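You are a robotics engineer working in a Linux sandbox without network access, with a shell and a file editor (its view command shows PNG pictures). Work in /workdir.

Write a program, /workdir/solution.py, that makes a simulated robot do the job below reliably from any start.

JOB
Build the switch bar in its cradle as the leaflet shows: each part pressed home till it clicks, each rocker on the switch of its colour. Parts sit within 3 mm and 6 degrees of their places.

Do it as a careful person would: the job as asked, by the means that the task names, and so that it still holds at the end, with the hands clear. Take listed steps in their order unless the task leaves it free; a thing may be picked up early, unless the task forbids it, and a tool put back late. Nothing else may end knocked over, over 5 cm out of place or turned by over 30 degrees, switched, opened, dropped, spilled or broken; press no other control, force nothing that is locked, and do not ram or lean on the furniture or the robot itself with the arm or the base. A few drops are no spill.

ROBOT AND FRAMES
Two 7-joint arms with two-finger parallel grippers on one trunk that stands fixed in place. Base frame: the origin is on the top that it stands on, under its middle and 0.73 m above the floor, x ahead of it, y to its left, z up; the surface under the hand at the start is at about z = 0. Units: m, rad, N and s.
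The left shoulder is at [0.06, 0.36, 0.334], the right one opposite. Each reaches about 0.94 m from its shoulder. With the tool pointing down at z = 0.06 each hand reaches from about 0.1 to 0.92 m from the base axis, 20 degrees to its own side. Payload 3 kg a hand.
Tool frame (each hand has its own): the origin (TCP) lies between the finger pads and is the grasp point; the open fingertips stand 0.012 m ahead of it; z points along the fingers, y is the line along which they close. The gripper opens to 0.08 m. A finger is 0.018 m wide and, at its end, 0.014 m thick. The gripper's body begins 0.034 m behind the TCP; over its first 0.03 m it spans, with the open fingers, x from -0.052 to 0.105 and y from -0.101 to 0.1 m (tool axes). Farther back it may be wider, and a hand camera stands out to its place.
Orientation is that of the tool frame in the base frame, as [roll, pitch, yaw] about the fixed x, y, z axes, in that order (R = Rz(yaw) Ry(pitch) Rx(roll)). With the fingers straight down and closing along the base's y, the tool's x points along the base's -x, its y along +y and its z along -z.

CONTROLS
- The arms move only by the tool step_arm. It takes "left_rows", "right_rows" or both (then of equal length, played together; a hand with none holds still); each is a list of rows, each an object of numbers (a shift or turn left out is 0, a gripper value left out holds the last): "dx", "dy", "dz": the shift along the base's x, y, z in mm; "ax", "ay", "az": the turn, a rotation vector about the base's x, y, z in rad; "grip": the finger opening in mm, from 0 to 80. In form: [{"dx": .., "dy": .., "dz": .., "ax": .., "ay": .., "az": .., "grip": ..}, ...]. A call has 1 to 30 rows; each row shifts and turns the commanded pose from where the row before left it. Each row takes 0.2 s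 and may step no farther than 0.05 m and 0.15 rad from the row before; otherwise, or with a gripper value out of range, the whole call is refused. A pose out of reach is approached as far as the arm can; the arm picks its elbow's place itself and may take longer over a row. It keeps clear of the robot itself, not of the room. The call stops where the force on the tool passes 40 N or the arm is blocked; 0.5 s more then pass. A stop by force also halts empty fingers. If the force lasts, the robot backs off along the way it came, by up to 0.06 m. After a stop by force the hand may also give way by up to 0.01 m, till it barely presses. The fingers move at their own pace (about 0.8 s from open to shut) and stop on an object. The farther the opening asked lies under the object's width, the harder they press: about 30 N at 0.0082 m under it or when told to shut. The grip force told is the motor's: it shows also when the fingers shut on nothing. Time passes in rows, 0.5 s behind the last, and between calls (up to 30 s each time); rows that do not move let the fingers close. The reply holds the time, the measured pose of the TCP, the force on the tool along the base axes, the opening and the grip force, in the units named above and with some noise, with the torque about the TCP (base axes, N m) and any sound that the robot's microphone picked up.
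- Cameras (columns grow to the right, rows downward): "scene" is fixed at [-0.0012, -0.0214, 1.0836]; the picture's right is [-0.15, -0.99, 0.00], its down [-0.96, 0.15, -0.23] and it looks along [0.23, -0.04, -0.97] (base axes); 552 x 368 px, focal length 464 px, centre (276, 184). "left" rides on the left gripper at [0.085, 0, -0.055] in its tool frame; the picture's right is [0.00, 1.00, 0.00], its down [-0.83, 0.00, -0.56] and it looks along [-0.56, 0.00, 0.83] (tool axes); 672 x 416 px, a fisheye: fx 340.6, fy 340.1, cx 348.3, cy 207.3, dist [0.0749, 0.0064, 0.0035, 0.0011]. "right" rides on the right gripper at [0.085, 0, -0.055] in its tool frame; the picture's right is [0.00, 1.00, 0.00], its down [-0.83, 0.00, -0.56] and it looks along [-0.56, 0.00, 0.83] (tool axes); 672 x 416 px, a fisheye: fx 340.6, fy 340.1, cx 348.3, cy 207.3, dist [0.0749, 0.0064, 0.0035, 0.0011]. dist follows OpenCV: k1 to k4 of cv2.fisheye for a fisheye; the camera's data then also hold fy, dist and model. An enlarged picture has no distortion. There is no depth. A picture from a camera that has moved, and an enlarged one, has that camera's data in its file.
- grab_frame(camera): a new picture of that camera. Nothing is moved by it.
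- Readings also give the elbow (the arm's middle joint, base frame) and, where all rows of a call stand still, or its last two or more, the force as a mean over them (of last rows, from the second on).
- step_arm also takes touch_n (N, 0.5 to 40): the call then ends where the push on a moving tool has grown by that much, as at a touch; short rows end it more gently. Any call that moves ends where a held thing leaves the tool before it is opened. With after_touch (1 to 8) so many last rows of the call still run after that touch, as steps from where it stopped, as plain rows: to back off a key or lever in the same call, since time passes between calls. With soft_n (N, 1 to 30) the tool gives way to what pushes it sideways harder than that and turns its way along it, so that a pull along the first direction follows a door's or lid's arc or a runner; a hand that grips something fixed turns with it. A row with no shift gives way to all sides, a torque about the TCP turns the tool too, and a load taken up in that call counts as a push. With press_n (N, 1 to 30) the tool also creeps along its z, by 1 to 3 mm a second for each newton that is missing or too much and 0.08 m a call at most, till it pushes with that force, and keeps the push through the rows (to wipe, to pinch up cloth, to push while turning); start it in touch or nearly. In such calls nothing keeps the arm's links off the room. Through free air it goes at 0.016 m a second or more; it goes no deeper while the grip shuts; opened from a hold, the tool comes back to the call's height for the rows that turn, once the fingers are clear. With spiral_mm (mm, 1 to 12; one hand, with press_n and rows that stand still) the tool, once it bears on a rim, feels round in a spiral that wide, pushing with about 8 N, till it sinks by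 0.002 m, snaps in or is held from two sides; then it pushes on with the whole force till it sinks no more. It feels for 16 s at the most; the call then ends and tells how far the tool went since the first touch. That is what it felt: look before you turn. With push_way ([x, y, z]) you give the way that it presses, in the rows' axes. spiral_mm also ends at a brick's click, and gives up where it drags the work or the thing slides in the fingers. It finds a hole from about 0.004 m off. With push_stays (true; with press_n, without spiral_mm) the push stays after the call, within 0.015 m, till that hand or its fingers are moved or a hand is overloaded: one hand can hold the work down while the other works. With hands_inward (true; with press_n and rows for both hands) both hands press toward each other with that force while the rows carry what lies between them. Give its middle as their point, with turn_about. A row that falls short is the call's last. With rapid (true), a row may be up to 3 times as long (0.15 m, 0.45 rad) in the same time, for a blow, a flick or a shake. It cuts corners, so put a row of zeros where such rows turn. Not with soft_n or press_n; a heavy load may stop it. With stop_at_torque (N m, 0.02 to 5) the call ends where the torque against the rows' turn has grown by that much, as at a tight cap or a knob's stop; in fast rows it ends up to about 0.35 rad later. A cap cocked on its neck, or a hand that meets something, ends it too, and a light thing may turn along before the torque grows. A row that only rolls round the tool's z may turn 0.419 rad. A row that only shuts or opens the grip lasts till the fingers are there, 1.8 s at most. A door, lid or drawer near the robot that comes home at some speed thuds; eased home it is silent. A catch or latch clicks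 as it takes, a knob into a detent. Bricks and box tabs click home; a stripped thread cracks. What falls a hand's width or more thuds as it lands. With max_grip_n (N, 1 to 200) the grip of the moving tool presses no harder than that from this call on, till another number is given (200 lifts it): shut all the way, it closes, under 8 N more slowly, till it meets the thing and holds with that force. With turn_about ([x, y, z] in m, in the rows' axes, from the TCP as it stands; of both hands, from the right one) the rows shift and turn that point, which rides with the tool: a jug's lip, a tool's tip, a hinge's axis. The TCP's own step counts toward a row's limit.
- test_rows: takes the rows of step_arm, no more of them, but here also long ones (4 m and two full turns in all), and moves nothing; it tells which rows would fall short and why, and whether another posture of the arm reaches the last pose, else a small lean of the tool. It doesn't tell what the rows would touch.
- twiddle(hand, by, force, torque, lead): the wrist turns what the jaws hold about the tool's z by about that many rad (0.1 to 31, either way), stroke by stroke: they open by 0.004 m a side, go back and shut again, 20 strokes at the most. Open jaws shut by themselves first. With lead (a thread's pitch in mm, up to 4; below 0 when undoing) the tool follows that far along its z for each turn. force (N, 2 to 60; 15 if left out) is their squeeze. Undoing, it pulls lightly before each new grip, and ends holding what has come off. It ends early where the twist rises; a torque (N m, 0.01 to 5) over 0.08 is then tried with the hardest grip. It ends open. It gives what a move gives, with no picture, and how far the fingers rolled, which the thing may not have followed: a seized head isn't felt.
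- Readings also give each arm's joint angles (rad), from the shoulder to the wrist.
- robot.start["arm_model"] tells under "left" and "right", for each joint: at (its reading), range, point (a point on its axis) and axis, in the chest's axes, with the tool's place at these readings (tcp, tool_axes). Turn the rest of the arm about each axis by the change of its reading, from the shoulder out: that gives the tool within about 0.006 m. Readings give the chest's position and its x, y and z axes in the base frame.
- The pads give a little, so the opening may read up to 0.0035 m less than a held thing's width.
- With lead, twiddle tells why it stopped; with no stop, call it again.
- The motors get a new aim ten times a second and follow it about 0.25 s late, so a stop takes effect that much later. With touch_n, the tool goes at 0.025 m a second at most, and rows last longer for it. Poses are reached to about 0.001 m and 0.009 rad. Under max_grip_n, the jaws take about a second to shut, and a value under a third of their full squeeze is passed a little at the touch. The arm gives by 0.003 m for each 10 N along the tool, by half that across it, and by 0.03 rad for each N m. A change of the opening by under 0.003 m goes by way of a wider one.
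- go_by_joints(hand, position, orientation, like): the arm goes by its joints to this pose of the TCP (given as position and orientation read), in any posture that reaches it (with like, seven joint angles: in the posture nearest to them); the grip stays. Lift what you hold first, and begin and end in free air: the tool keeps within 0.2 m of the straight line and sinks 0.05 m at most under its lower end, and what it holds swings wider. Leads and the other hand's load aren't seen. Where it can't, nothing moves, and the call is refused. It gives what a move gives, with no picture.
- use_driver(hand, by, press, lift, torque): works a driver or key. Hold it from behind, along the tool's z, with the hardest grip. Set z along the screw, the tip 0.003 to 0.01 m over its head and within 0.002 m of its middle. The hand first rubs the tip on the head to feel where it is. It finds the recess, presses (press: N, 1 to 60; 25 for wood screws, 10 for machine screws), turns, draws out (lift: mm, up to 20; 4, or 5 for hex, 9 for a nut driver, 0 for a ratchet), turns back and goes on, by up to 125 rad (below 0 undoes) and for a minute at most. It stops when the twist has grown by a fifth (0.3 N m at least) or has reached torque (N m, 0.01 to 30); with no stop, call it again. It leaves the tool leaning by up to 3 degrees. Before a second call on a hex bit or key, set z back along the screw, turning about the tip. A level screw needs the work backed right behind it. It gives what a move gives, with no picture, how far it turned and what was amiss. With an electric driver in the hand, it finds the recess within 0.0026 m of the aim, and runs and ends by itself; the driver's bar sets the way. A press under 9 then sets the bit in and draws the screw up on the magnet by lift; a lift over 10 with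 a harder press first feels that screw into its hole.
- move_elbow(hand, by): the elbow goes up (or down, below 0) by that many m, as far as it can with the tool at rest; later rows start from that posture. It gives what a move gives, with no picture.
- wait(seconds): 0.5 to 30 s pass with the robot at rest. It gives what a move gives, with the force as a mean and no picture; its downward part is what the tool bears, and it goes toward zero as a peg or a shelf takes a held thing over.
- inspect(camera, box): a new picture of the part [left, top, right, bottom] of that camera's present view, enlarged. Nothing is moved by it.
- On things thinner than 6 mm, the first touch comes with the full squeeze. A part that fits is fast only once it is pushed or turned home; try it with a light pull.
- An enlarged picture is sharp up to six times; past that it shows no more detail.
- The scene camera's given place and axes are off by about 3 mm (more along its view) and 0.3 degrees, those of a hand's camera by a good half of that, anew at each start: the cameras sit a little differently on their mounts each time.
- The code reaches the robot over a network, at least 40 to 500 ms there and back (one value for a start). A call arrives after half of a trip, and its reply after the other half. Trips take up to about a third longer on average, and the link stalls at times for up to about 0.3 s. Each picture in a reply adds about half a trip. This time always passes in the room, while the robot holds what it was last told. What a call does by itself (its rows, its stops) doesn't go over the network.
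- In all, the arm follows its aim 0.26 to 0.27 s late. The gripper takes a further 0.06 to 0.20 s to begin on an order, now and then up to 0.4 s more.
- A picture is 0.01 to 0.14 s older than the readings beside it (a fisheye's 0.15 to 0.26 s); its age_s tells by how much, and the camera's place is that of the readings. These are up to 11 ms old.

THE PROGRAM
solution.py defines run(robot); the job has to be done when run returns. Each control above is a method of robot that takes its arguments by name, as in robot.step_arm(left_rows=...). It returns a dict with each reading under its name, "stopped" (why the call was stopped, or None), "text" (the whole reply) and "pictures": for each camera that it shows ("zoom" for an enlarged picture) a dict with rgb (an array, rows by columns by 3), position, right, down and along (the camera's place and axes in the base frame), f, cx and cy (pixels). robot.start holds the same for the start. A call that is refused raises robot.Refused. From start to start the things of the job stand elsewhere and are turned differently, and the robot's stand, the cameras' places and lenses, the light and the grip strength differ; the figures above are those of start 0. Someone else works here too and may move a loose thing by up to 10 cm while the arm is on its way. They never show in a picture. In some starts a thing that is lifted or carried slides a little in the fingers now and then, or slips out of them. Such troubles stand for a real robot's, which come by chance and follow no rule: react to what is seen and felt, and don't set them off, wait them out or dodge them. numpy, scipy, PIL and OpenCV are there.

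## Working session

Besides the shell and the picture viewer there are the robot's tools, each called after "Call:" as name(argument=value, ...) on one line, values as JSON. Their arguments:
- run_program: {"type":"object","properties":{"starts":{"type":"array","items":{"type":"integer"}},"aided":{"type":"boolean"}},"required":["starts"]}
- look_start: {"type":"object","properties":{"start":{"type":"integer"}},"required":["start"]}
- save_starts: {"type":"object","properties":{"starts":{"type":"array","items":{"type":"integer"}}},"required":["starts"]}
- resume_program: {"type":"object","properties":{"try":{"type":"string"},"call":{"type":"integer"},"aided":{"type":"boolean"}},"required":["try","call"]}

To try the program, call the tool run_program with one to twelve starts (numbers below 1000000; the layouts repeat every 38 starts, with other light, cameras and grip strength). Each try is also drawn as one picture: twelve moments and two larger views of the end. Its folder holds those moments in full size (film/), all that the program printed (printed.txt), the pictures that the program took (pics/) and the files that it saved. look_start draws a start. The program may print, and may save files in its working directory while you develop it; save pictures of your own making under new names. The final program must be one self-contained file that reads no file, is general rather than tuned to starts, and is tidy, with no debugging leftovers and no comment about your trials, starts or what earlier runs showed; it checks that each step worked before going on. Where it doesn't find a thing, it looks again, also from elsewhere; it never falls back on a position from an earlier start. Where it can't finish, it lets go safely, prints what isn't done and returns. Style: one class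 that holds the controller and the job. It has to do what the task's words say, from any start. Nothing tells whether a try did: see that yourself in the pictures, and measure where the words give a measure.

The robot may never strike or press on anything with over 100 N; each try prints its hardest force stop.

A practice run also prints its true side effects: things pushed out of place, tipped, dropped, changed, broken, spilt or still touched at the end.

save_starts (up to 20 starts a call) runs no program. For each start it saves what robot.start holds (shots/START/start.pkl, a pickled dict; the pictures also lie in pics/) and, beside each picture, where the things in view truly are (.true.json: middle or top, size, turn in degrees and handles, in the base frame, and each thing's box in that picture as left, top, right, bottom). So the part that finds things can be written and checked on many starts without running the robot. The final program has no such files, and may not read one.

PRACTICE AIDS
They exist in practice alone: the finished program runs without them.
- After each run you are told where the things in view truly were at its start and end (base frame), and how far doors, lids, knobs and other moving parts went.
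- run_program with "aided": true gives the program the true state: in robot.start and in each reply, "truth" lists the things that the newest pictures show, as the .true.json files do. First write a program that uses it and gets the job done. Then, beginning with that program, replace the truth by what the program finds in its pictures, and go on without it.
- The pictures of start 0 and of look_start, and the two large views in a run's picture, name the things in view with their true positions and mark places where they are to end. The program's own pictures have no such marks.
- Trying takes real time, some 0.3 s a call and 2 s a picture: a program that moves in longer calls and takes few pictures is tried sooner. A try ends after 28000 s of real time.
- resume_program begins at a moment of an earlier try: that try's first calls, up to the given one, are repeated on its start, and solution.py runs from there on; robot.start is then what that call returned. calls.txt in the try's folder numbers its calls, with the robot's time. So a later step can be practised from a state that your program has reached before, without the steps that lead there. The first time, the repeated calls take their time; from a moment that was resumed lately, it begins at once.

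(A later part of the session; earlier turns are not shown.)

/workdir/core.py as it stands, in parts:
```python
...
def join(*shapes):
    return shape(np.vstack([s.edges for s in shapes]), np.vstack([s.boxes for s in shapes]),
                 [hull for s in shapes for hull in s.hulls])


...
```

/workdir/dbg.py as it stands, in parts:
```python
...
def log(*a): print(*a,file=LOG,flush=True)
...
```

Call:
run_program(starts=[9,13,36,19,11,35,12,16], aided=true)

```text
start 9: the program ran to its end; ended at 998 s after 391 calls; force stops 0; side effects: none; picture: runs/029_start9/film.png
truly, at the start (base frame, m): grey back box middle [0.401, -0.187, 0.013], turned -89.0 degrees; red terminal strip middle [0.127, -0.094, 0.008], turned -131.0 degrees; blue terminal strip middle [0.173, -0.199, 0.008], turned 133.0 degrees; black grid middle [0.49, 0.0, 0.015], turned -90.0 degrees; black pilot module middle [0.402, 0.007, 0.014], turned 59.0 degrees; red switch module middle [0.111, 0.006, 0.013], turned -49.0 degrees; blue switch module middle [0.47, 0.123, 0.013], turned 55.0 degrees; grey dimmer module middle [0.464, 0.233, 0.014], turned -155.0 degrees; white outlet module middle [0.387, 0.144, 0.011], turned 54.0 degrees; white outlet module middle [0.393, -0.06, 0.011], turned -42.0 degrees; white face plate middle [0.49, -0.22, 0.015], turned -90.0 degrees; orange lens middle [0.204, -0.34, 0.007], turned 71.0 degrees; red rocker middle [0.329, -0.322, 0.006], turned 139.0 degrees; blue rocker middle [0.191, -0.053, 0.006], turned 100.0 degrees; cream dimmer knob middle [0.473, -0.413, 0.008], turned 85.0 degrees; switch bar leaflet middle [0.644, -0.089, 0.133], turned -89.0 degrees
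truly, at the end (base frame, m): grey back box middle [0.401, -0.187, 0.013], turned -89.0 degrees; red terminal strip middle [0.358, -0.254, 0.008], turned -96.0 degrees; blue terminal strip middle [0.362, 0.155, 0.005], turned 29.0 degrees; black grid middle [0.425, -0.039, 0.01], turned -62.0 degrees; black pilot module middle [0.283, 0.073, 0.011], turned 153.0 degrees; red switch module middle [0.116, -0.004, 0.013], turned -49.0 degrees; blue switch module middle [0.159, -0.148, 0.011], turned -126.0 degrees; grey dimmer module middle [0.241, 0.061, 0.011], turned -173.0 degrees; white outlet module middle [0.359, 0.109, 0.011], turned -144.0 degrees; white outlet module middle [0.264, 0.023, 0.011], turned 124.0 degrees; white face plate middle [0.434, -0.182, 0.03], turned -172.0 degrees; orange lens middle [0.22, 0.173, 0.007], turned 94.0 degrees; red rocker middle [0.299, 0.185, 0.006], turned 107.0 degrees; blue rocker middle [0.222, -0.144, 0.006], turned 123.0 degrees; cream dimmer knob middle [0.207, -0.069, 0.01], turned 109.0 degrees; frame rest middle [0.49, -0.11, 0.005], turned -90.0 degrees
[('first outlet', 180), ('pilot', 90), ('second outlet', 180), ('dimmer', 90), ('blue switch', 90), ('lens', 0), ('red switch', 0), ('red strip', 0), ('knob', 90), ('blue rocker', 180), ('red rocker', 0), ('blue strip', 90), ('grid', 13), ('face plate', 10)]

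start 13: the program ran to its end; ended at 746 s after 367 calls; force stops 2, the hardest at 53 N; side effects: none; picture: runs/029_start13/film.png
truly, at the start (base frame, m): grey back box middle [0.397, 0.053, 0.013], turned -87.0 degrees; red terminal strip middle [0.485, -0.24, 0.008], turned 11.0 degrees; blue terminal strip middle [0.157, 0.101, 0.008], turned 171.0 degrees; black grid middle [0.492, 0.161, 0.015], turned -90.0 degrees; black pilot module middle [0.232, 0.049, 0.014], turned 171.0 degrees; red switch module middle [0.147, 0.005, 0.013], turned 160.0 degrees; blue switch module middle [0.515, 0.313, 0.013], turned 43.0 degrees; grey dimmer module middle [0.418, 0.245, 0.014], turned 86.0 degrees; white outlet module middle [0.163, 0.296, 0.011], turned -135.0 degrees; white outlet module middle [0.367, 0.174, 0.011], turned 94.0 degrees; white face plate middle [0.493, -0.059, 0.015], turned -90.0 degrees; orange lens middle [0.227, -0.271, 0.007], turned -159.0 degrees; red rocker middle [0.205, -0.019, 0.006], turned 55.0 degrees; blue rocker middle [0.212, -0.192, 0.006], turned 62.0 degrees; cream dimmer knob middle [0.389, -0.168, 0.008], turned 85.0 degrees; switch bar leaflet middle [0.645, -0.061, 0.133], turned -91.0 degrees
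truly, at the end (base frame, m): grey back box middle [0.397, 0.053, 0.013], turned -86.0 degrees; red terminal strip middle [0.348, -0.035, 0.03], turned 3.0 degrees; blue terminal strip middle [0.321, 0.047, 0.016], turned 112.0 degrees; black grid middle [0.426, 0.143, 0.022], turned -72.0 degrees; black pilot module middle [0.351, 0.064, 0.014], turned -17.0 degrees; red switch module middle [0.398, 0.016, 0.014], turned 44.0 degrees; blue switch module middle [0.388, 0.1, 0.017], turned -117.0 degrees; grey dimmer module middle [0.318, -0.194, 0.011], turned 77.0 degrees; white outlet module middle [0.163, 0.296, 0.011], turned -135.0 degrees; white outlet module middle [0.339, 0.237, 0.011], turned 97.0 degrees; white face plate middle [0.395, -0.02, 0.04], turned -100.0 degrees; orange lens middle [0.429, 0.122, 0.008], turned -146.0 degrees; red rocker middle [0.344, -0.238, 0.006], turned -69.0 degrees; blue rocker middle [0.36, -0.199, 0.006], turned -99.0 degrees; cream dimmer knob middle [0.278, 0.052, 0.016], turned 52.0 degrees; frame rest middle [0.493, 0.051, 0.005], turned -90.0 degrees
[('lens', 140), ('knob', 180), ('red switch', 90), ('red rocker', 180), ('dimmer', 90), ('blue rocker', 180), ('pilot', 0), ('blue strip', 0), ('blue switch', 75), ('red strip', 7), ('face plate', 18), ('grid', 31)]

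start 36: the program ran to its end; ended at 747 s after 365 calls; force stops 0; side effects: none; picture: runs/029_start36/film.png
truly, at the start (base frame, m): grey back box middle [0.35, 0.13, 0.013], turned 92.0 degrees; red terminal strip middle [0.229, -0.107, 0.008], turned -79.0 degrees; blue terminal strip middle [0.349, -0.017, 0.008], turned 25.0 degrees; black grid middle [0.44, 0.2, 0.015], turned -90.0 degrees; black pilot module middle [0.072, 0.24, 0.014], turned -50.0 degrees; red switch module middle [0.229, 0.312, 0.013], turned -15.0 degrees; blue switch module middle [0.206, 0.244, 0.013], turned -8.0 degrees; grey dimmer module middle [0.153, 0.288, 0.014], turned -84.0 degrees; white outlet module middle [0.542, 0.246, 0.011], turned 12.0 degrees; white outlet module middle [0.123, 0.131, 0.011], turned -169.0 degrees; white face plate middle [0.44, -0.02, 0.015], turned -90.0 degrees; orange lens middle [0.154, 0.028, 0.007], turned -159.0 degrees; red rocker middle [0.276, -0.185, 0.006], turned 142.0 degrees; blue rocker middle [0.073, 0.035, 0.006], turned -65.0 degrees; cream dimmer knob middle [0.367, -0.238, 0.008], turned -166.0 degrees; switch bar leaflet middle [0.594, -0.018, 0.133], turned -91.0 degrees
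truly, at the end (base frame, m): grey back box middle [0.344, 0.129, 0.013], turned 92.0 degrees; red terminal strip middle [0.307, 0.024, 0.005], turned -90.0 degrees; blue terminal strip middle [0.333, -0.035, 0.005], turned -22.0 degrees; black grid middle [0.37, 0.132, 0.04], turned -93.0 degrees; black pilot module middle [0.072, 0.24, 0.014], turned -50.0 degrees; red switch module middle [0.271, 0.351, 0.013], turned -14.0 degrees; blue switch module middle [0.335, 0.165, 0.016], turned 79.0 degrees; grey dimmer module middle [0.153, 0.288, 0.014], turned -84.0 degrees; white outlet module middle [0.231, 0.11, 0.019], turned 9.0 degrees; white outlet module middle [0.39, 0.007, 0.011], turned 26.0 degrees; white face plate middle [0.357, 0.049, 0.029], turned -96.0 degrees; orange lens middle [0.345, -0.124, 0.008], turned -129.0 degrees; red rocker middle [0.276, -0.185, 0.006], turned 142.0 degrees; blue rocker middle [0.358, -0.013, 0.006], turned -46.0 degrees; cream dimmer knob middle [0.359, 0.063, 0.016], turned -126.0 degrees; frame rest middle [0.44, 0.09, 0.005], turned -90.0 degrees
[('lens', 90), ('knob', 71), ('second outlet', 0), ('red strip', 90), ('blue switch', 90), ('blue strip', 90), ('first outlet', 0), ('blue rocker', 180), ('face plate', 0), ('grid', 4)]

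start 19: the program ran to its end; ended at 900 s after 388 calls; force stops 0; side effects: none; picture: runs/029_start19/film.png
truly, at the start (base frame, m): grey back box middle [0.397, -0.13, 0.013], turned -101.0 degrees; red terminal strip middle [0.176, -0.049, 0.008], turned 177.0 degrees; blue terminal strip middle [0.393, -0.373, 0.008], turned 106.0 degrees; black grid middle [0.499, -0.039, 0.015], turned -92.0 degrees; black pilot module middle [0.156, 0.023, 0.014], turned -13.0 degrees; red switch module middle [0.183, -0.195, 0.013], turned 36.0 degrees; blue switch module middle [0.583, 0.157, 0.013], turned 36.0 degrees; grey dimmer module middle [0.457, 0.124, 0.014], turned -35.0 degrees; white outlet module middle [0.33, 0.088, 0.011], turned 58.0 degrees; white outlet module middle [0.375, 0.032, 0.011], turned -138.0 degrees; white face plate middle [0.491, -0.259, 0.015], turned -92.0 degrees; orange lens middle [0.238, -0.136, 0.007], turned 95.0 degrees; red rocker middle [0.203, 0.018, 0.006], turned 4.0 degrees; blue rocker middle [0.318, -0.41, 0.006], turned -112.0 degrees; frame rest middle [0.495, -0.149, 0.005], turned -92.0 degrees; switch bar leaflet middle [0.647, -0.096, 0.133], turned -90.0 degrees
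truly, at the end (base frame, m): grey back box middle [0.396, -0.13, 0.013], turned -100.0 degrees; red terminal strip middle [0.386, 0.214, 0.005], turned -97.0 degrees; blue terminal strip middle [0.284, 0.136, 0.008], turned 51.0 degrees; black grid middle [0.428, -0.057, 0.029], turned -55.0 degrees; black pilot module middle [0.154, 0.021, 0.014], turned -19.0 degrees; red switch module middle [0.464, 0.091, 0.013], turned -28.0 degrees; blue switch module middle [0.455, -0.055, 0.011], turned 3.0 degrees; grey dimmer module middle [0.458, 0.125, 0.014], turned -33.0 degrees; white outlet module middle [0.379, 0.079, 0.011], turned -136.0 degrees; white outlet module middle [0.26, -0.107, 0.019], turned -118.0 degrees; white face plate middle [0.404, -0.209, 0.023], turned -157.0 degrees; orange lens middle [0.256, 0.135, 0.007], turned 148.0 degrees; red rocker middle [0.342, -0.295, 0.006], turned -132.0 degrees; blue rocker middle [0.349, -0.135, 0.01], turned -113.0 degrees; frame rest middle [0.495, -0.149, 0.005], turned -92.0 degrees; switch bar leaflet middle [0.648, -0.097, 0.133], turned -90.0 degrees
[('lens', 0), ('first outlet', 0), ('knob', 0), ('red strip', 90), ('second outlet', 180), ('blue switch', 90), ('red rocker', 180), ('blue rocker', 163), ('pilot', 0), ('blue strip', 0), ('red switch', 0), ('grid', 5), ('face plate', 29)]

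start 11: the program ran to its end; ended at 845 s after 385 calls; force stops 0; side effects: none; picture: runs/029_start11/film.png
truly, at the start (base frame, m): grey back box middle [0.322, 0.163, 0.013], turned -71.0 degrees; red terminal strip middle [0.131, -0.135, 0.008], turned 65.0 degrees; blue terminal strip middle [0.258, -0.372, 0.008], turned -76.0 degrees; black grid middle [0.44, 0.1, 0.015], turned -90.0 degrees; black pilot module middle [0.075, 0.13, 0.014], turned 134.0 degrees; red switch module middle [0.347, -0.11, 0.013], turned 111.0 degrees; blue switch module middle [0.223, 0.144, 0.013], turned -72.0 degrees; white outlet module middle [0.13, 0.095, 0.011], turned 21.0 degrees; white outlet module middle [0.332, -0.004, 0.011], turned 109.0 degrees; white face plate middle [0.44, -0.12, 0.015], turned -90.0 degrees; orange lens middle [0.461, -0.246, 0.007], turned 122.0 degrees; red rocker middle [0.181, -0.046, 0.006], turned -55.0 degrees; blue rocker middle [0.295, -0.183, 0.006], turned 44.0 degrees; cream dimmer knob middle [0.33, -0.058, 0.008], turned 54.0 degrees; switch bar leaflet middle [0.593, 0.014, 0.133], turned -91.0 degrees; test board leaflet middle [0.585, 0.57, 0.133], turned -90.0 degrees
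truly, at the end (base frame, m): grey back box middle [0.308, 0.091, 0.026], turned -92.0 degrees; red terminal strip middle [0.396, 0.147, 0.005], turned 80.0 degrees; blue terminal strip middle [0.239, -0.299, 0.005], turned -98.0 degrees; black grid middle [0.379, 0.019, 0.016], turned -85.0 degrees; black pilot module middle [0.409, 0.089, 0.011], turned -156.0 degrees; red switch module middle [0.366, -0.078, 0.012], turned -101.0 degrees; grey dimmer module middle [0.092, -0.11, 0.014], turned -5.0 degrees; white outlet module middle [0.257, 0.01, 0.019], turned -76.0 degrees; white outlet module middle [0.336, 0.037, 0.011], turned 158.0 degrees; white face plate middle [0.358, -0.058, 0.032], turned -62.0 degrees; orange lens middle [0.226, 0.07, 0.015], turned 113.0 degrees; blue rocker middle [0.287, -0.295, 0.01], turned 26.0 degrees; cream dimmer knob middle [0.336, -0.027, 0.01], turned -93.0 degrees; frame rest middle [0.44, -0.01, 0.005], turned -90.0 degrees; switch bar leaflet middle [0.593, 0.014, 0.133], turned -91.0 degrees; nightlight middle [0.218, -0.63, 0.01], turned -93.0 degrees
[('knob', 0), ('blue strip', 90), ('red strip', 90), ('lens', 0), ('second outlet', 90), ('blue switch', 90), ('pilot', 90), ('red switch', 151), ('red rocker', 163), ('blue rocker', 90), ('first outlet', 90), ('grid', 24), ('back box', 10), ('face plate', 18)]

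start 35: the program ran to its end; ended at 762 s after 362 calls; force stops 0; side effects: none; picture: runs/029_start35/film.png
truly, at the start (base frame, m): grey back box middle [0.39, -0.099, 0.013], turned -100.0 degrees; red terminal strip middle [0.303, -0.225, 0.008], turned -140.0 degrees; blue terminal strip middle [0.205, -0.053, 0.008], turned 175.0 degrees; black grid middle [0.483, 0.077, 0.015], turned -90.0 degrees; black pilot module middle [0.168, 0.279, 0.014], turned 67.0 degrees; red switch module middle [0.38, 0.146, 0.013], turned 156.0 degrees; blue switch module middle [0.152, -0.01, 0.013], turned -176.0 degrees; grey dimmer module middle [0.268, 0.221, 0.014], turned 88.0 degrees; white outlet module middle [0.235, 0.058, 0.011], turned 143.0 degrees; white outlet module middle [0.22, 0.138, 0.011], turned 66.0 degrees; white face plate middle [0.481, -0.143, 0.015], turned -90.0 degrees; orange lens middle [0.358, -0.275, 0.007], turned 103.0 degrees; red rocker middle [0.353, -0.33, 0.006], turned 62.0 degrees; blue rocker middle [0.2, -0.173, 0.006], turned -7.0 degrees; cream dimmer knob middle [0.202, -0.11, 0.008], turned -161.0 degrees; switch bar leaflet middle [0.636, -0.01, 0.133], turned -90.0 degrees
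truly, at the end (base frame, m): grey back box middle [0.361, -0.058, 0.018], turned -76.0 degrees; red terminal strip middle [0.387, 0.115, 0.005], turned -131.0 degrees; blue terminal strip middle [0.153, -0.079, 0.008], turned 178.0 degrees; black grid middle [0.434, 0.035, 0.018], turned -99.0 degrees; black pilot module middle [0.379, -0.107, 0.019], turned -93.0 degrees; red switch module middle [0.449, 0.039, 0.013], turned -160.0 degrees; blue switch module middle [0.23, -0.109, 0.018], turned 6.0 degrees; grey dimmer module middle [0.374, -0.064, 0.025], turned 90.0 degrees; white outlet module middle [0.235, 0.057, 0.011], turned 143.0 degrees; white outlet module middle [0.313, -0.134, 0.015], turned 162.0 degrees; white face plate middle [0.435, -0.101, 0.026], turned -115.0 degrees; orange lens middle [0.358, -0.275, 0.007], turned 103.0 degrees; red rocker middle [0.267, -0.162, 0.006], turned -131.0 degrees; blue rocker middle [0.373, -0.085, 0.012], turned -75.0 degrees; cream dimmer knob middle [0.27, 0.15, 0.008], turned 141.0 degrees; frame rest middle [0.482, -0.033, 0.005], turned -90.0 degrees
[('blue rocker', 162), ('red rocker', 180), ('red switch', 0), ('dimmer', 61), ('knob', 180), ('red strip', 90), ('first outlet', 90), ('pilot', 110), ('blue switch', 67), ('back box', 7), ('grid', 37), ('face plate', 30)]

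start 12: the program ran to its end; ended at 797 s after 328 calls; force stops 0; side effects: none; picture: runs/029_start12/film.png
truly, at the start (base frame, m): grey back box middle [0.397, -0.076, 0.013], turned 98.0 degrees; red terminal strip middle [0.089, -0.208, 0.008], turned 30.0 degrees; blue terminal strip middle [0.431, -0.224, 0.008], turned 94.0 degrees; black grid middle [0.49, 0.05, 0.015], turned -90.0 degrees; black pilot module middle [0.323, 0.142, 0.014], turned -62.0 degrees; red switch module middle [0.396, 0.094, 0.013], turned 12.0 degrees; blue switch module middle [0.057, 0.205, 0.013], turned -84.0 degrees; grey dimmer module middle [0.12, 0.064, 0.014], turned -65.0 degrees; white outlet module middle [0.231, 0.071, 0.011], turned -48.0 degrees; white outlet module middle [0.175, -0.092, 0.011], turned -159.0 degrees; white face plate middle [0.49, -0.17, 0.015], turned -90.0 degrees; red rocker middle [0.173, -0.215, 0.006], turned 165.0 degrees; blue rocker middle [0.366, -0.314, 0.006], turned -153.0 degrees; cream dimmer knob middle [0.267, -0.26, 0.008], turned 130.0 degrees; switch bar leaflet middle [0.638, -0.037, 0.133], turned -90.0 degrees; frame rest middle [0.49, -0.06, 0.005], turned -90.0 degrees
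truly, at the end (base frame, m): grey back box middle [0.398, -0.076, 0.013], turned 98.0 degrees; red terminal strip middle [0.09, -0.21, 0.008], turned 88.0 degrees; blue terminal strip middle [0.375, -0.027, 0.009], turned 97.0 degrees; black grid middle [0.395, 0.002, 0.03], turned -79.0 degrees; black pilot module middle [0.241, -0.244, 0.014], turned -29.0 degrees; red switch module middle [0.395, 0.072, 0.013], turned 9.0 degrees; blue switch module middle [0.066, 0.141, 0.011], turned -72.0 degrees; grey dimmer module middle [0.332, 0.133, 0.012], turned 140.0 degrees; white outlet module middle [0.408, 0.139, 0.011], turned 85.0 degrees; white outlet module middle [0.169, -0.002, 0.011], turned -158.0 degrees; white face plate middle [0.436, -0.123, 0.025], turned -99.0 degrees; red rocker middle [0.389, -0.09, 0.011], turned -177.0 degrees; blue rocker middle [0.202, 0.023, 0.006], turned -113.0 degrees; cream dimmer knob middle [0.355, -0.105, 0.01], turned 161.0 degrees; frame rest middle [0.49, -0.06, 0.005], turned -90.0 degrees; switch bar leaflet middle [0.638, -0.037, 0.133], turned -90.0 degrees
[('first outlet', 90), ('pilot', 0), ('blue switch', 90), ('red switch', 130), ('blue rocker', 180), ('knob', 90), ('dimmer', 141), ('blue strip', 67), ('red rocker', 20), ('grid', 3), ('face plate', 24)]

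start 16: the program ran to its end; ended at 845 s after 744 calls; force stops 0; side effects: none; picture: runs/029_start16/film.png
truly, at the start (base frame, m): grey back box middle [0.345, -0.069, 0.013], turned -96.0 degrees; red terminal strip middle [0.131, 0.028, 0.008], turned 25.0 degrees; blue terminal strip middle [0.301, -0.328, 0.008], turned -146.0 degrees; black grid middle [0.44, 0.05, 0.015], turned -90.0 degrees; black pilot module middle [0.112, 0.204, 0.014], turned -135.0 degrees; red switch module middle [0.258, 0.111, 0.013], turned -84.0 degrees; blue switch module middle [0.348, 0.109, 0.013], turned 3.0 degrees; grey dimmer module middle [0.139, -0.028, 0.014], turned -97.0 degrees; white outlet module middle [0.094, 0.089, 0.011], turned 106.0 degrees; white outlet module middle [0.425, 0.195, 0.011], turned 130.0 degrees; white face plate middle [0.44, -0.17, 0.015], turned -90.0 degrees; orange lens middle [0.292, -0.44, 0.007], turned 179.0 degrees; red rocker middle [0.147, -0.11, 0.006], turned 69.0 degrees; blue rocker middle [0.054, -0.146, 0.006], turned -124.0 degrees; cream dimmer knob middle [0.272, 0.156, 0.008], turned 154.0 degrees; switch bar leaflet middle [0.589, -0.068, 0.133], turned -90.0 degrees
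truly, at the end (base frame, m): grey back box middle [0.346, -0.069, 0.013], turned -96.0 degrees; red terminal strip middle [0.262, -0.073, 0.016], turned -10.0 degrees; blue terminal strip middle [0.308, 0.014, 0.005], turned -103.0 degrees; black grid middle [0.441, 0.049, 0.015], turned -90.0 degrees; black pilot module middle [0.185, -0.077, 0.014], turned -12.0 degrees; red switch module middle [0.263, 0.166, 0.011], turned -67.0 degrees; blue switch module middle [0.389, -0.233, 0.011], turned -1.0 degrees; grey dimmer module middle [0.139, -0.028, 0.014], turned -97.0 degrees; white outlet module middle [0.342, -0.067, 0.019], turned 84.0 degrees; white outlet module middle [0.408, 0.144, 0.011], turned 148.0 degrees; white face plate middle [0.361, -0.149, 0.03], turned -42.0 degrees; orange lens middle [0.27, 0.093, 0.008], turned -44.0 degrees; red rocker middle [0.178, -0.043, 0.006], turned 96.0 degrees; blue rocker middle [0.33, -0.113, 0.009], turned 170.0 degrees; cream dimmer knob middle [0.251, 0.207, 0.008], turned 143.0 degrees; frame rest middle [0.44, -0.06, 0.005], turned -90.0 degrees
[('blue rocker', 180), ('blue strip', 90), ('lens', 96), ('pilot', 0), ('red strip', 0), ('blue switch', 90), ('second outlet', 87), ('red rocker', 180), ('first outlet', 90), ('red switch', 90), ('face plate', 3)]
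```

```bash
cd /workdir; for s in 9 13 36 19 11 35 12 16; do echo "--- $s"; python - $s <<'E'
import sys,re
t=open(f'runs/029_start{sys.argv[1]}/log.txt').read().split('== ')[1:]
for b in t:
    L=b.split('\n'); odd=[l for l in L if 'EVENT' in l and 'DROP' not in l or 'force' in l or 'take False' in l]
    if "{'name'" not in b or odd:
        print(L[0],'|',' | '.join(re.sub(r'\s+',' ',l)[:125] for l in L[1:] if l and "{'name'" not in l and 'EVENT' not in l and 'left the tool' not in l)[:470])
E
done
```

```text
--- 9
lens |  plan t=418.7 right seats=False cost 28 pitch 45 roll 0 w16 open 28 at [ 203.7 -340.1 0. ] tests 21 cpu 6 |  hover v45 True [ 0.7 -0.3 0. 0. 0. 0. ] |  take True w 13.8 [-0.4 0.2 0.1 -0.1 0.3 0. ]
red switch |  plan t=491.3 left seats=True cost 3 pitch 16 roll 0 w36 open 48 at [110.4 6. 0. ] tests 3 cpu 2 |  hover v51 True [-0.2 -0.6 0. 0. 0. 0.4] |  take True w 35.3 [-0.5 -0.2 0.5 0. -0. 0. ] |  ! 509.1 ['left hand out of reach, approached as far as the arm can: row 2 (row 2: joint 1, 2 at its end (1 is at the shoulde |  ! 510.4 ['left hand out of reach, approached as far as the arm can: row 2 (row 2: joint 1, 2 at its end (1 is at the shoulde |  ! 525.8 ['left hand out 
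red strip |  plan t=538.8 right seats=True cost 5 pitch 16 roll 0 w9 open 21 at [125.9 -94.2 0. ] tests 7 cpu 2 |  hover v53 True [1.1 0.2 0. 0. 0. 0.1] |  take True w 8.3 [-1.1 0.4 0.9 -0. -0.1 0.3] |  ! 588.1 ['left hand out of reach, approached as far as the arm can: row 22 (row 22: joint 1 at its end (1 is at the shoulder |  ! 589.4 ['left hand out of reach, approached as far as the arm can: row 2 (row 2: joint 1 at its end (1 is at the shoulder); |  ! 590.8 ['left hand out
blue rocker |  plan t=668.5 left seats=False cost 19 pitch 0 roll 0 w28 open 46 at [190. -53.5 0. ] tests 2 cpu 3 |  hover v61 True [ 1. -1. 0. 0. 0. 3.2] |  take True w 27.5 [ 0.5 -0.4 -0.7 0. -0.1 -0. ]
red rocker |  plan t=727.6 left seats=False cost 16 pitch -8 roll 0 w19 open 31 at [ 328.8 -321.9 0. ] tests 2 cpu 3 |  hover v67 True [-0.7 0.1 0. 0. 0. -0.5] |  take True w 18.4 [-0.8 0.5 1.6 -0. 0.4 0. ]
blue strip |  plan t=806.8 left seats=False cost 21 pitch 0 roll 0 w64 open 80 at [ 172.1 -199.1 0. ] tests 12 cpu 4 |  hover v73 True [-0.3 -0.3 0. 0. 0. 0.2] |  take True w 63.2 [ 0.1 -0.4 -0.1 -0. 0.1 0. ]
face plate |  plan t=942.3 left seats=True cost 4 pitch 0 roll 0 w58 open 70 at [ 490.2 -219.5 10. ] tests 2 cpu 0 |  hover v85 True [ 0.2 -0.1 0. 0. 0. -0.1] |  take True w 57.2 [-0.5 -0.7 -0.6 -0.1 -0.2 -0.1] |  ! 981.2 ['left hand out of reach, approached as far as the arm can: row 28 (row 28: the arm is stretched; short by 0.029 m a |  ! 983.5 ['left hand out of reach, approached as far as the arm can: row 2 (row 2: the arm is stretched; short by 0.003 m and
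back box | 
--- 13
second outlet | 
blue rocker |  plan t=396.8 left seats=True cost 0 pitch 0 roll 0 w28 open 40 at [ 211.4 -193.5 0. ] tests 2 cpu 2 |  hover v45 True [ 1. 0.6 -0. 0. 0. 0.1] |  take True w 27.3 [ 1.2 -0.1 -1. -0.1 -0.3 0.1] |  ! 429.6 ['left hand out of reach, approached as far as the arm can: row 29 (row 29: the arm is stretched; short by 0.032 m a |  ! 431.4 ['left hand out of reach, approached as far as the arm can: row 2 (row 2: the arm is stretched; short by 0.003 m and
red strip |  plan t=598.1 right seats=True cost 0 pitch 0 roll 0 w9 open 21 at [ 484.8 -240.5 0. ] tests 2 cpu 2 |  hover v68 True [-0.4 0.9 0. 0. 0. -0.2] |  take True w 8.1 [-0.3 -0.4 1.1 -0. 0.1 -0. ] |  ! 622.6 ["right hand out of reach, approached as far as the arm can: row 5 (row 5: the arm would meet the robot's body; shor |  ! 624.2 ["right hand out of reach, approached as far as the arm can: row 2 (row 2: the arm would meet the robot's body; shor |  ! 625.5 ["right han
first outlet |  ! 648.8 ["right hand out of reach, approached as far as the arm can: row 2 (row 2: the arm would meet the robot's body; shor |  plan t=648.8 left seats=True cost 0 pitch 0 roll 0 w36 open 48 at [366. 173. 0.] tests 2 cpu 2 |  ! 651.3 ['stops so far: 3, the hardest at 53 N'] |  hover v72 False [0. 0. 0. 0. 0. 0.]
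face plate |  ! 653.3 ["right hand out of reach, approached as far as the arm can: row 2 (row 2: the arm would meet the robot's body; shor |  plan t=653.3 left seats=True cost 4 pitch 0 roll 0 w58 open 80 at [492.8 -59.7 10. ] tests 2 cpu 0 |  ! 656.4 ['stops so far: 3, the hardest at 53 N'] |  hover v73 True [ 0.5 -0.4 0. 0. 0. 0. ] |  ! 659.8 ['stops so far: 3, the hardest at 53 N'] |  ! 662.8 ['stops so far: 3, the hardest at 53 N'] |  ! 664.2 ['stops so far: 3, the hardest a
grid |  ! 702.4 ["right hand out of reach, approached as far as the arm can: row 2 (row 2: the arm would meet the robot's body; shor |  plan t=702.4 left seats=True cost 2 pitch 0 roll 0 w4 open 10 at [491.8 160.2 10. ] tests 2 cpu 0 |  ! 705.7 ['stops so far: 3, the hardest at 53 N'] |  hover v79 True [-0.2 0.4 0. 0. 0. -0.1] |  ! 709.6 ['stops so far: 3, the hardest at 53 N'] |  ! 712.6 ['stops so far: 3, the hardest at 53 N'] |  ! 713.8 ['stops so far: 3, the hardest at
back box | 
--- 36
pilot | 
second outlet |  plan t=204.5 left seats=False cost 15 pitch -8 roll 0 w22 open 34 at [541.7 245.7 0. ] tests 2 cpu 3 |  hover v27 True [ 0.1 0.3 0. 0. 0. -0.1] |  take True w 20.9 [ 0.1 -0.8 1. 0.1 -0.1 0.1]
dimmer | 
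red switch |  plan t=285.7 right seats=True cost 0 pitch -8 roll 0 w36 open 48 at [229.1 311.9 0. ] tests 2 cpu 1 |  hover v33 False [ 0. 0. 0. 0. 0. -0.]
blue strip |  plan t=402.2 right seats=False cost 15 pitch 0 roll 0 w64 open 76 at [349.2 -17.3 0. ] tests 2 cpu 4 |  hover v46 True [-0.1 0.6 -0. 0. 0. -0.4] |  take True w 63.2 [-1.1 0.3 -0.9 0.2 0.2 -0.1]
red rocker |  plan t=541.7 left seats=True cost 3 pitch 16 roll 0 w28 open 40 at [ 275.5 -185.6 0. ] tests 2 cpu 2 |  ! 554.0 ['left hand out of reach, approached as far as the arm can: row 19 (row 19: joint 1, 2 at its end (1 is at the shoul
blue rocker |  plan t=567.0 left seats=False cost 20 pitch -26 roll 0 w19 open 31 at [71.7 34. 0. ] tests 4 cpu 5 |  hover v58 True [ 0.6 -1.6 0. 0. 0. -0.2] |  take True w 18.1 [-0.5 0.6 -0.9 -0.1 -0. 0.1]
back box |  plan t=684.9 right seats=True cost 6 pitch 0 roll 0 w56 open 68 at [350.2 129.5 0. ] tests 2 cpu 0 |  hover v70 True [ 0.2 -0.5 0. 0. 0. -0.2] |  take False w 67.9 [ 0.5 0.8 -59.4 -0. -0. 0.3]
--- 19
knob |  plan t=219.6 right seats=False cost 96 pitch 45 roll 0 w20 open 26 at [ 47.2 -228.5 0. ] tests 24 cpu 5 |  hover v27 True [ 0.4 -1.7 0. 0. 0. 0. ] |  take True w 18.5 [ 0.1 -0.8 -0.3 0.1 0.2 0.2]
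blue switch |  plan t=417.5 left seats=False cost 95 pitch -8 roll 0 w22 open 40 at [582.9 157. 0. ] tests 2 cpu 3 |  hover v45 True [-0.2 0.5 0. 0. 0. 0.9] |  take True w 21.5 [-0.7 0.3 -0.6 0.1 -0.1 0.2] |  ! 440.8 ['left hand out of reach, approached as far as the arm can: row 17 (row 17: joint 1 at its end (1 is at the shoulder |  ! 441.8 ['left hand out of reach, approached as far as the arm can: row 2 (row 2: joint 1 at its end (1 is at the shoulder);
pilot |  plan t=594.5 left seats=True cost 0 pitch 0 roll 0 w36 open 48 at [155.6 22.3 0. ] tests 2 cpu 2 |  hover v63 True [-0.7 -0.7 0. 0. 0. -0. ] |  take True w 35.1 [ 0.8 0.4 0.5 -0.2 -0.2 0. ] |  ! 645.6 ['right hand out of reach, approached as far as the arm can: row 20 (row 20: joint 3, 7 at its end (1 is at the shou
dimmer |  plan t=782.7 left seats=False cost 21 pitch 0 roll 0 w36 open 64 at [457.1 124.1 0. ] tests 2 cpu 3 |  hover v80 True [ 0.4 -1.7 -0. 0. 0. 1.8] |  take False w 63.6 [ -0.8 -0.5 -45. 0. 0.1 -0. ]
back box | 
--- 11
blue strip |  plan t=138.6 left seats=False cost 21 pitch -16 roll 0 w64 open 76 at [ 257.4 -372.6 0. ] tests 10 cpu 3 |  hover v21 True [ 0.5 -1.1 0. 0. 0. 0. ] |  take True w 63.0 [ 0.1 -1.6 -1.1 -0.2 0.2 0. ] |  ! 164.1 ['left hand out of reach, approached as far as the arm can: row 9 (row 9: the arm would meet the other arm; short by |  ! 165.4 ['left hand out of reach, approached as far as the arm can: row 1 (row 1: the arm would meet the other arm; short by |  ! 180.1 ['th
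dimmer |  ! 264.5 ['hardest press of base, trunk or arm so far: 43 N', 'stops so far: 2'] |  ! 269.7 ['hardest press of base, trunk or arm so far: 43 N', 'stops so far: 2'] |  plan t=269.7 left seats=True cost 7 pitch -16 roll 0 w36 open 48 at [ 75.3 -13.7 0. ] tests 3 cpu 2 |  ! 277.1 ['hardest press of base, trunk or arm so far: 43 N', 'stops so far: 2'] |  ! 280.1 ['hardest press of base, trunk or arm so far: 43 N', 'stops so far: 2'] |  hover v33 False [ 0. 0. 0. 0. 0. -
blue switch |  plan t=385.4 right seats=True cost 0 pitch 0 roll 0 w36 open 48 at [222.5 143.1 0. ] tests 2 cpu 2 |  ! 392.5 ['hardest press of base, trunk or arm so far: 43 N', 'stops so far: 2'] |  hover v46 True [ 0.5 -1.3 0. 0. 0. 0.1] |  ! 394.6 ['hardest press of base, trunk or arm so far: 43 N', 'stops so far: 2'] |  ! 397.7 ['hardest press of base, trunk or arm so far: 43 N', 'stops so far: 2'] |  ! 399.4 ['hardest press of base, trunk or arm so far: 43 N', 'stops so far:
red rocker |  plan t=520.7 right seats=False cost 20 pitch -8 roll 0 w19 open 37 at [179.7 -47.3 0. ] tests 2 cpu 3 |  ! 528.1 ['hardest press of base, trunk or arm so far: 69 N', 'stops so far: 3'] |  hover v64 True [ 0.4 -1.4 0. 0. 0. 0.5] |  ! 530.2 ['hardest press of base, trunk or arm so far: 69 N', 'stops so far: 3'] |  ! 533.2 ['hardest press of base, trunk or arm so far: 69 N', 'stops so far: 3'] |  ! 534.6 ['hardest press of base, trunk or arm so far: 69 N', 'stops so f
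--- 35
blue strip |  plan t=153.7 left seats=True cost 0 pitch 0 roll 0 w9 open 21 at [203.2 -52.8 0. ] tests 2 cpu 2 |  hover v21 False [ 0. 0. 0. 0. 0. -0.]
red switch |  plan t=212.4 left seats=True cost 0 pitch 0 roll 0 w36 open 48 at [377.9 144.8 0. ] tests 2 cpu 2 |  hover v28 True [-1.1 -2.3 0. 0. 0. -0.4] |  take True w 35.2 [-0.1 0.4 0.7 0.2 -0.1 0.1] |  ! 229.4 ['left hand out of reach, approached as far as the arm can: row 2 (row 2: joint 6 at its end (1 is at the shoulder);
first outlet |  plan t=420.8 right seats=True cost 1 pitch 0 roll 0 w36 open 48 at [218.3 138.5 0. ] tests 2 cpu 2 |  hover v52 True [ 0.1 -2.1 0. 0. 0. -0.1] |  take True w 35.3 [ 0.2 0.1 0.4 0.1 -0. -0.1] |  ! 470.3 ['left hand out of reach, approached as far as the arm can: row 17 (row 17: joint 1 at its end (1 is at the shoulder |  ! 477.9 ['left hand out of reach, approached as far as the arm can: row 4 (row 4: joint 1, 2 at its end (1 is at the shoulde
lens | 
pilot |  plan t=493.2 right seats=False cost 23 pitch -26 roll 0 w22 open 34 at [167.7 278.3 0. ] tests 2 cpu 4 |  hover v56 True [ 0.7 -0.4 0. 0. 0. 0.1] |  take True w 21.1 [-0.8 -1.1 -1.1 0.2 0.3 0.3] |  ! 546.5 ['left hand out of reach, approached as far as the arm can: row 18 (row 18: joint 1 at its end (1 is at the shoulder |  ! 547.6 ['left hand out of reach, approached as far as the arm can: row 2 (row 2: joint 1 at its end (1 is at the shoulder); |  ! 553.6 ['left 
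second outlet |  plan t=553.6 left seats=False cost 20 pitch 8 roll 0 w36 open 54 at [233.1 58.3 0. ] tests 2 cpu 3 |  hover v59 True [-1.4 -0.9 0. 0. 0. 0.4] |  take False w 54.1 [ 7.5 -0.3 -45.3 -0.1 0.3 0.3]
blue switch |  plan t=569.4 left seats=True cost 0 pitch 0 roll 0 w36 open 48 at [150.7 -9.8 0. ] tests 2 cpu 2 |  hover v60 True [ 1.9 -0.4 -0. 0. 0. 0.1] |  take True w 35.4 [ 0. -0.7 0.7 -0. -0.3 -0.4] |  ! 586.4 ['left hand out of reach, approached as far as the arm can: row 5 (row 5: joint 1, 2 at its end (1 is at the shoulde |  ! 588.2 ['left hand out of reach, approached as far as the arm can: row 6 (row 6: joint 1, 2 at its end (1 is at the shoulde |  ! 606.8 ['left hand 
back box |  plan t=612.8 left seats=True cost 5 pitch 0 roll 0 w56 open 68 at [388.8 -97.8 -0. ] tests 2 cpu 0 |  hover v63 True [0.2 2. 0. 0. 0. 0.8] |  take True w 55.9 [-0.2 -0.1 1.3 0. 0.1 -0.2] |  ! 643.1 ['left hand out of reach, approached as far as the arm can: row 6 (row 6: joint 1 at its end (1 is at the shoulder);
grid |  plan t=655.3 left seats=True cost 2 pitch 0 roll 0 w4 open 10 at [481.5 76.8 10. ] tests 2 cpu 0 |  hover v68 True [0.1 1. 0. 0. 0. 0.1] |  take True w 2.5 [ 0. 0.6 -0.3 -0. -0.1 -0.3] |  ! 698.7 ['left hand out of reach, approached as far as the arm can: row 6 (row 6: joint 1, 7 at its end (1 is at the shoulde
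face plate |  plan t=703.9 right seats=True cost 24 pitch 0 roll 0 w58 open 70 at [ 480.5 -142.9 10. ] tests 3 cpu 0 |  hover v73 True [-0.5 -1.3 0. 0. 0. -0.1] |  take True w 57.2 [ 0.3 -1. 2.5 -0.2 0.1 0. ] |  ! 753.0 ['left hand out of reach, approached as far as the arm can: row 16 (row 16: joint 1 at its end (1 is at the shoulder |  ! 754.0 ['left hand out of reach, approached as far as the arm can: row 2 (row 2: joint 1 at its end (1 is at the shoulder);
--- 12
red strip |  plan t=160.6 left seats=False cost 25 pitch -16 roll 0 w64 open 80 at [ 88.6 -208.4 0. ] tests 5 cpu 4 |  hover v21 True [ 0.2 -0.1 0. 0. 0. -0.4] |  take False w 80.1 [-11.7 0.3 -41.8 0.3 -0.2 0.2]
pilot |  plan t=184.6 left seats=True cost 0 pitch 8 roll 0 w36 open 48 at [321.9 141. 0. ] tests 2 cpu 2 |  hover v22 True [-0.1 -1.7 -0. 0. 0. -1.1] |  take True w 35.0 [-0.7 -0.1 0.7 -0.1 -0.1 0. ] |  ! 225.2 ['left hand out of reach, approached as far as the arm can: row 10 (row 10: the arm would meet the other arm; short  |  ! 226.5 ['left hand out of reach, approached as far as the arm can: row 2 (row 2: the arm would meet the other arm; short by |  ! 227.7 ['left han
blue switch |  plan t=237.4 right seats=True cost 21 pitch -8 roll 0 w36 open 42 at [ 56. 204.5 0. ] tests 2 cpu 2 |  hover v24 True [ 0.6 -1.4 0. 0. 0. 1.7] |  take True w 35.2 [-2.2 0.5 0. 0.2 0.3 -0. ] |  ! 258.1 ['right hand out of reach, approached as far as the arm can: row 2 (row 2: the arm would meet the other arm; short b |  ! 259.7 ['right hand out of reach, approached as far as the arm can: row 1 (row 1: the arm would meet the other arm; short b |  ! 277.8 ['right hand
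red switch |  plan t=281.7 right seats=False cost 15 pitch 0 roll 0 w22 open 34 at [396. 94. 0.] tests 2 cpu 3 |  hover v26 True [-1.6 -1.3 0. 0. 0. 3. ] |  take True w 20.9 [-0.2 -0. -0.3 0.1 -0.1 -0.1]
second outlet |  plan t=470.8 left seats=True cost 2 pitch 0 roll 0 w36 open 48 at [174.4 -92.3 0. ] tests 2 cpu 2 |  hover v44 False [0. 0. 0. 0. 0. 0.]
red rocker |  plan t=612.9 right seats=False cost 25 pitch 45 roll 0 w19 open 31 at [ 172.3 -215.3 0. ] tests 22 cpu 4 |  hover v57 True [-0.6 -0.4 0. 0. 0. -0. ] |  take True w 18.5 [-0.7 0.2 0.6 -0.1 -0.2 -0.1]
lens |  plan t=675.2 left seats=True cost 2 pitch 0 roll 0 w16 open 28 at [105.6 -66.9 0. ] tests 2 cpu 4 |  ! 689.9 ["left hand out of reach, approached as far as the arm can: row 16 (row 16: the arm would meet the robot's body; sho
back box | 
--- 16
blue rocker |  plan t=97.1 left seats=False cost 18 pitch 0 roll 0 w19 open 31 at [ 53.6 -146. -0. ] tests 4 cpu 4 |  hover v15 True [ 0.8 -0.9 0. 0. 0. -0.3] |  take True w 18.4 [-0.2 0.2 -0.8 -0. -0.1 -0.2] |  ! 125.8 ['left hand out of reach, approached as far as the arm can: row 6 (row 6: joint 6, 7 at its end (1 is at the shoulde |  ! 127.0 ['left hand out of reach, approached as far as the arm can: row 2 (row 2: joint 6, 7 at its end (1 is at the shoulde |  ! 128.6 ['left h
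blue strip |  ! 156.1 ['left hand out of reach, approached as far as the arm can: row 2 (row 2: joint 6, 7 at its end (1 is at the shoulde |  ! 157.9 ['left hand out of reach, approached as far as the arm can: row 2 (row 2: joint 6, 7 at its end (1 is at the shoulde |  ! 159.1 ['left hand out of reach, approached as far as the arm can: row 2 (row 2: joint 6, 7 at its end (1 is at the shoulde |  ! 161.0 ['left hand out of reach, approached as far as the arm can: row 2 (row 2: joi
lens |  ! 211.6 ['left hand out of reach, approached as far as the arm can: row 2 (row 2: joint 6, 7 at its end (1 is at the shoulde |  plan t=211.6 right seats=True cost 4 pitch 16 roll 0 w16 open 28 at [ 293. -440.6 0. ] tests 2 cpu 3 |  hover v27 True [ 0.5 -0.3 0. 0. 0. 0. ] |  take True w 14.8 [ 0.3 0.4 0.4 -0.2 -0.1 -0. ] |  ! 235.9 ["right hand out of reach, approached as far as the arm can: row 26 (row 26: the arm would meet the robot's body; sh |  ! 244.4 ['left h
pilot |  ! 266.4 ['left hand out of reach, approached as far as the arm can: row 2 (row 2: joint 6, 7 at its end (1 is at the shoulde |  ! 268.9 ['left hand out of reach, approached as far as the arm can: row 2 (row 2: joint 6, 7 at its end (1 is at the shoulde |  ! 271.0 ['left hand out of reach, approached as far as the arm can: row 2 (row 2: joint 6, 7 at its end (1 is at the shoulde |  ! 273.2 ['left hand out of reach, approached as far as the arm can: row 2 (row 2: joi
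red strip |  plan t=338.3 left seats=True cost 0 pitch 0 roll 0 w9 open 21 at [131. 28.6 0. ] tests 2 cpu 2 |  hover v35 True [ 0. -0.5 0. 0. 0. 0.2] |  take True w 7.9 [ 1.1 0.4 1.1 0.1 -0.1 0.2] |  ! 355.2 ["left hand out of reach, approached as far as the arm can: row 12 (row 12: the arm would meet the robot's body; sho |  ! 359.1 ['left hand out of reach, approached as far as the arm can: row 5 (row 5: joint 5, 6 at its end (1 is at the shoulde |  ! 360.3 ['left hand out of
blue switch |  ! 370.0 ['left hand out of reach, approached as far as the arm can: row 2 (row 2: joint 5, 6 at its end (1 is at the shoulde |  ! 371.2 ['left hand out of reach, approached as far as the arm can: row 2 (row 2: joint 5, 6 at its end (1 is at the shoulde |  ! 372.4 ['left hand out of reach, approached as far as the arm can: row 2 (row 2: joint 5, 6 at its end (1 is at the shoulde |  ! 373.6 ['left hand out of reach, approached as far as the arm can: row 2 (row 2: joi
second outlet |  ! 409.3 ['left hand out of reach, approached as far as the arm can: row 2 (row 2: joint 5, 6 at its end (1 is at the shoulde |  ! 410.6 ['left hand out of reach, approached as far as the arm can: row 2 (row 2: joint 5, 6 at its end (1 is at the shoulde |  ! 411.8 ['left hand out of reach, approached as far as the arm can: row 2 (row 2: joint 5, 6 at its end (1 is at the shoulde |  ! 413.6 ['left hand out of reach, approached as far as the arm can: row 2 (row 2: joi
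red rocker |  ! 513.5 ['right hand out of reach, approached as far as the arm can: row 2 (row 2: joint 5, 6 at its end (1 is at the should |  ! 514.7 ['right hand out of reach, approached as far as the arm can: row 2 (row 2: joint 5, 6 at its end (1 is at the should |  ! 515.9 ['right hand out of reach, approached as far as the arm can: row 2 (row 2: joint 5, 6 at its end (1 is at the should |  ! 517.1 ['right hand out of reach, approached as far as the arm can: row 2 (row 2: jo
first outlet |  ! 549.3 ['right hand out of reach, approached as far as the arm can: row 2 (row 2: joint 5, 6 at its end (1 is at the should |  ! 550.6 ['right hand out of reach, approached as far as the arm can: row 2 (row 2: joint 5, 6 at its end (1 is at the should |  ! 551.8 ['right hand out of reach, approached as far as the arm can: row 2 (row 2: joint 5, 6 at its end (1 is at the should |  plan t=551.8 left seats=True cost 0 pitch -8 roll 0 w36 open 48 at [424.9 194.8 0. ] 
red switch |  ! 582.0 ['left hand out of reach, approached as far as the arm can: row 2 (row 2: joint 6, 7 at its end (1 is at the shoulde |  ! 583.2 ['left hand out of reach, approached as far as the arm can: row 2 (row 2: joint 6, 7 at its end (1 is at the shoulde |  ! 584.4 ['left hand out of reach, approached as far as the arm can: row 2 (row 2: joint 6, 7 at its end (1 is at the shoulde |  ! 585.5 ['left hand out of reach, approached as far as the arm can: row 2 (row 2: joi
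knob | 
dimmer |  ! 623.5 ['left hand out of reach, approached as far as the arm can: row 2 (row 2: joint 6, 7 at its end (1 is at the shoulde |  ! 626.4 ['left hand out of reach, approached as far as the arm can: row 2 (row 2: joint 6, 7 at its end (1 is at the shoulde |  ! 629.3 ['left hand out of reach, approached as far as the arm can: row 2 (row 2: joint 6, 7 at its end (1 is at the shoulde |  ! 630.5 ['left hand out of reach, approached as far as the arm can: row 2 (row 2: joi
grid |  ! 794.1 ['right hand out of reach, approached as far as the arm can: row 2 (row 2: joint 5, 6 at its end (1 is at the should |  ! 796.3 ['left hand out of reach, approached as far as the arm can: row 7 (row 7: joint 5, 6 at its end (1 is at the shoulde
back box |  ! 797.8 ['left hand out of reach, approached as far as the arm can: row 3 (row 3: joint 5, 6 at its end (1 is at the shoulde |  ! 799.0 ['right hand out of reach, approached as far as the arm can: row 2 (row 2: joint 5, 6 at its end (1 is at the should |  ! 800.1 ['right hand out of reach, approached as far as the arm can: row 2 (row 2: joint 5, 6 at its end (1 is at the should |  ! 801.5 ['left hand out of reach, approached as far as the arm can: row 3 (row 3: joi
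face plate |  ! 803.1 ['left hand out of reach, approached as far as the arm can: row 3 (row 3: joint 5, 6 at its end (1 is at the shoulde |  ! 804.5 ['right hand out of reach, approached as far as the arm can: row 2 (row 2: joint 5, 6 at its end (1 is at the should |  ! 805.9 ['left hand out of reach, approached as far as the arm can: row 3 (row 3: joint 5, 6 at its end (1 is at the shoulde |  ! 807.2 ['left hand out of reach, approached as far as the arm can: row 2 (row 2: joi
```

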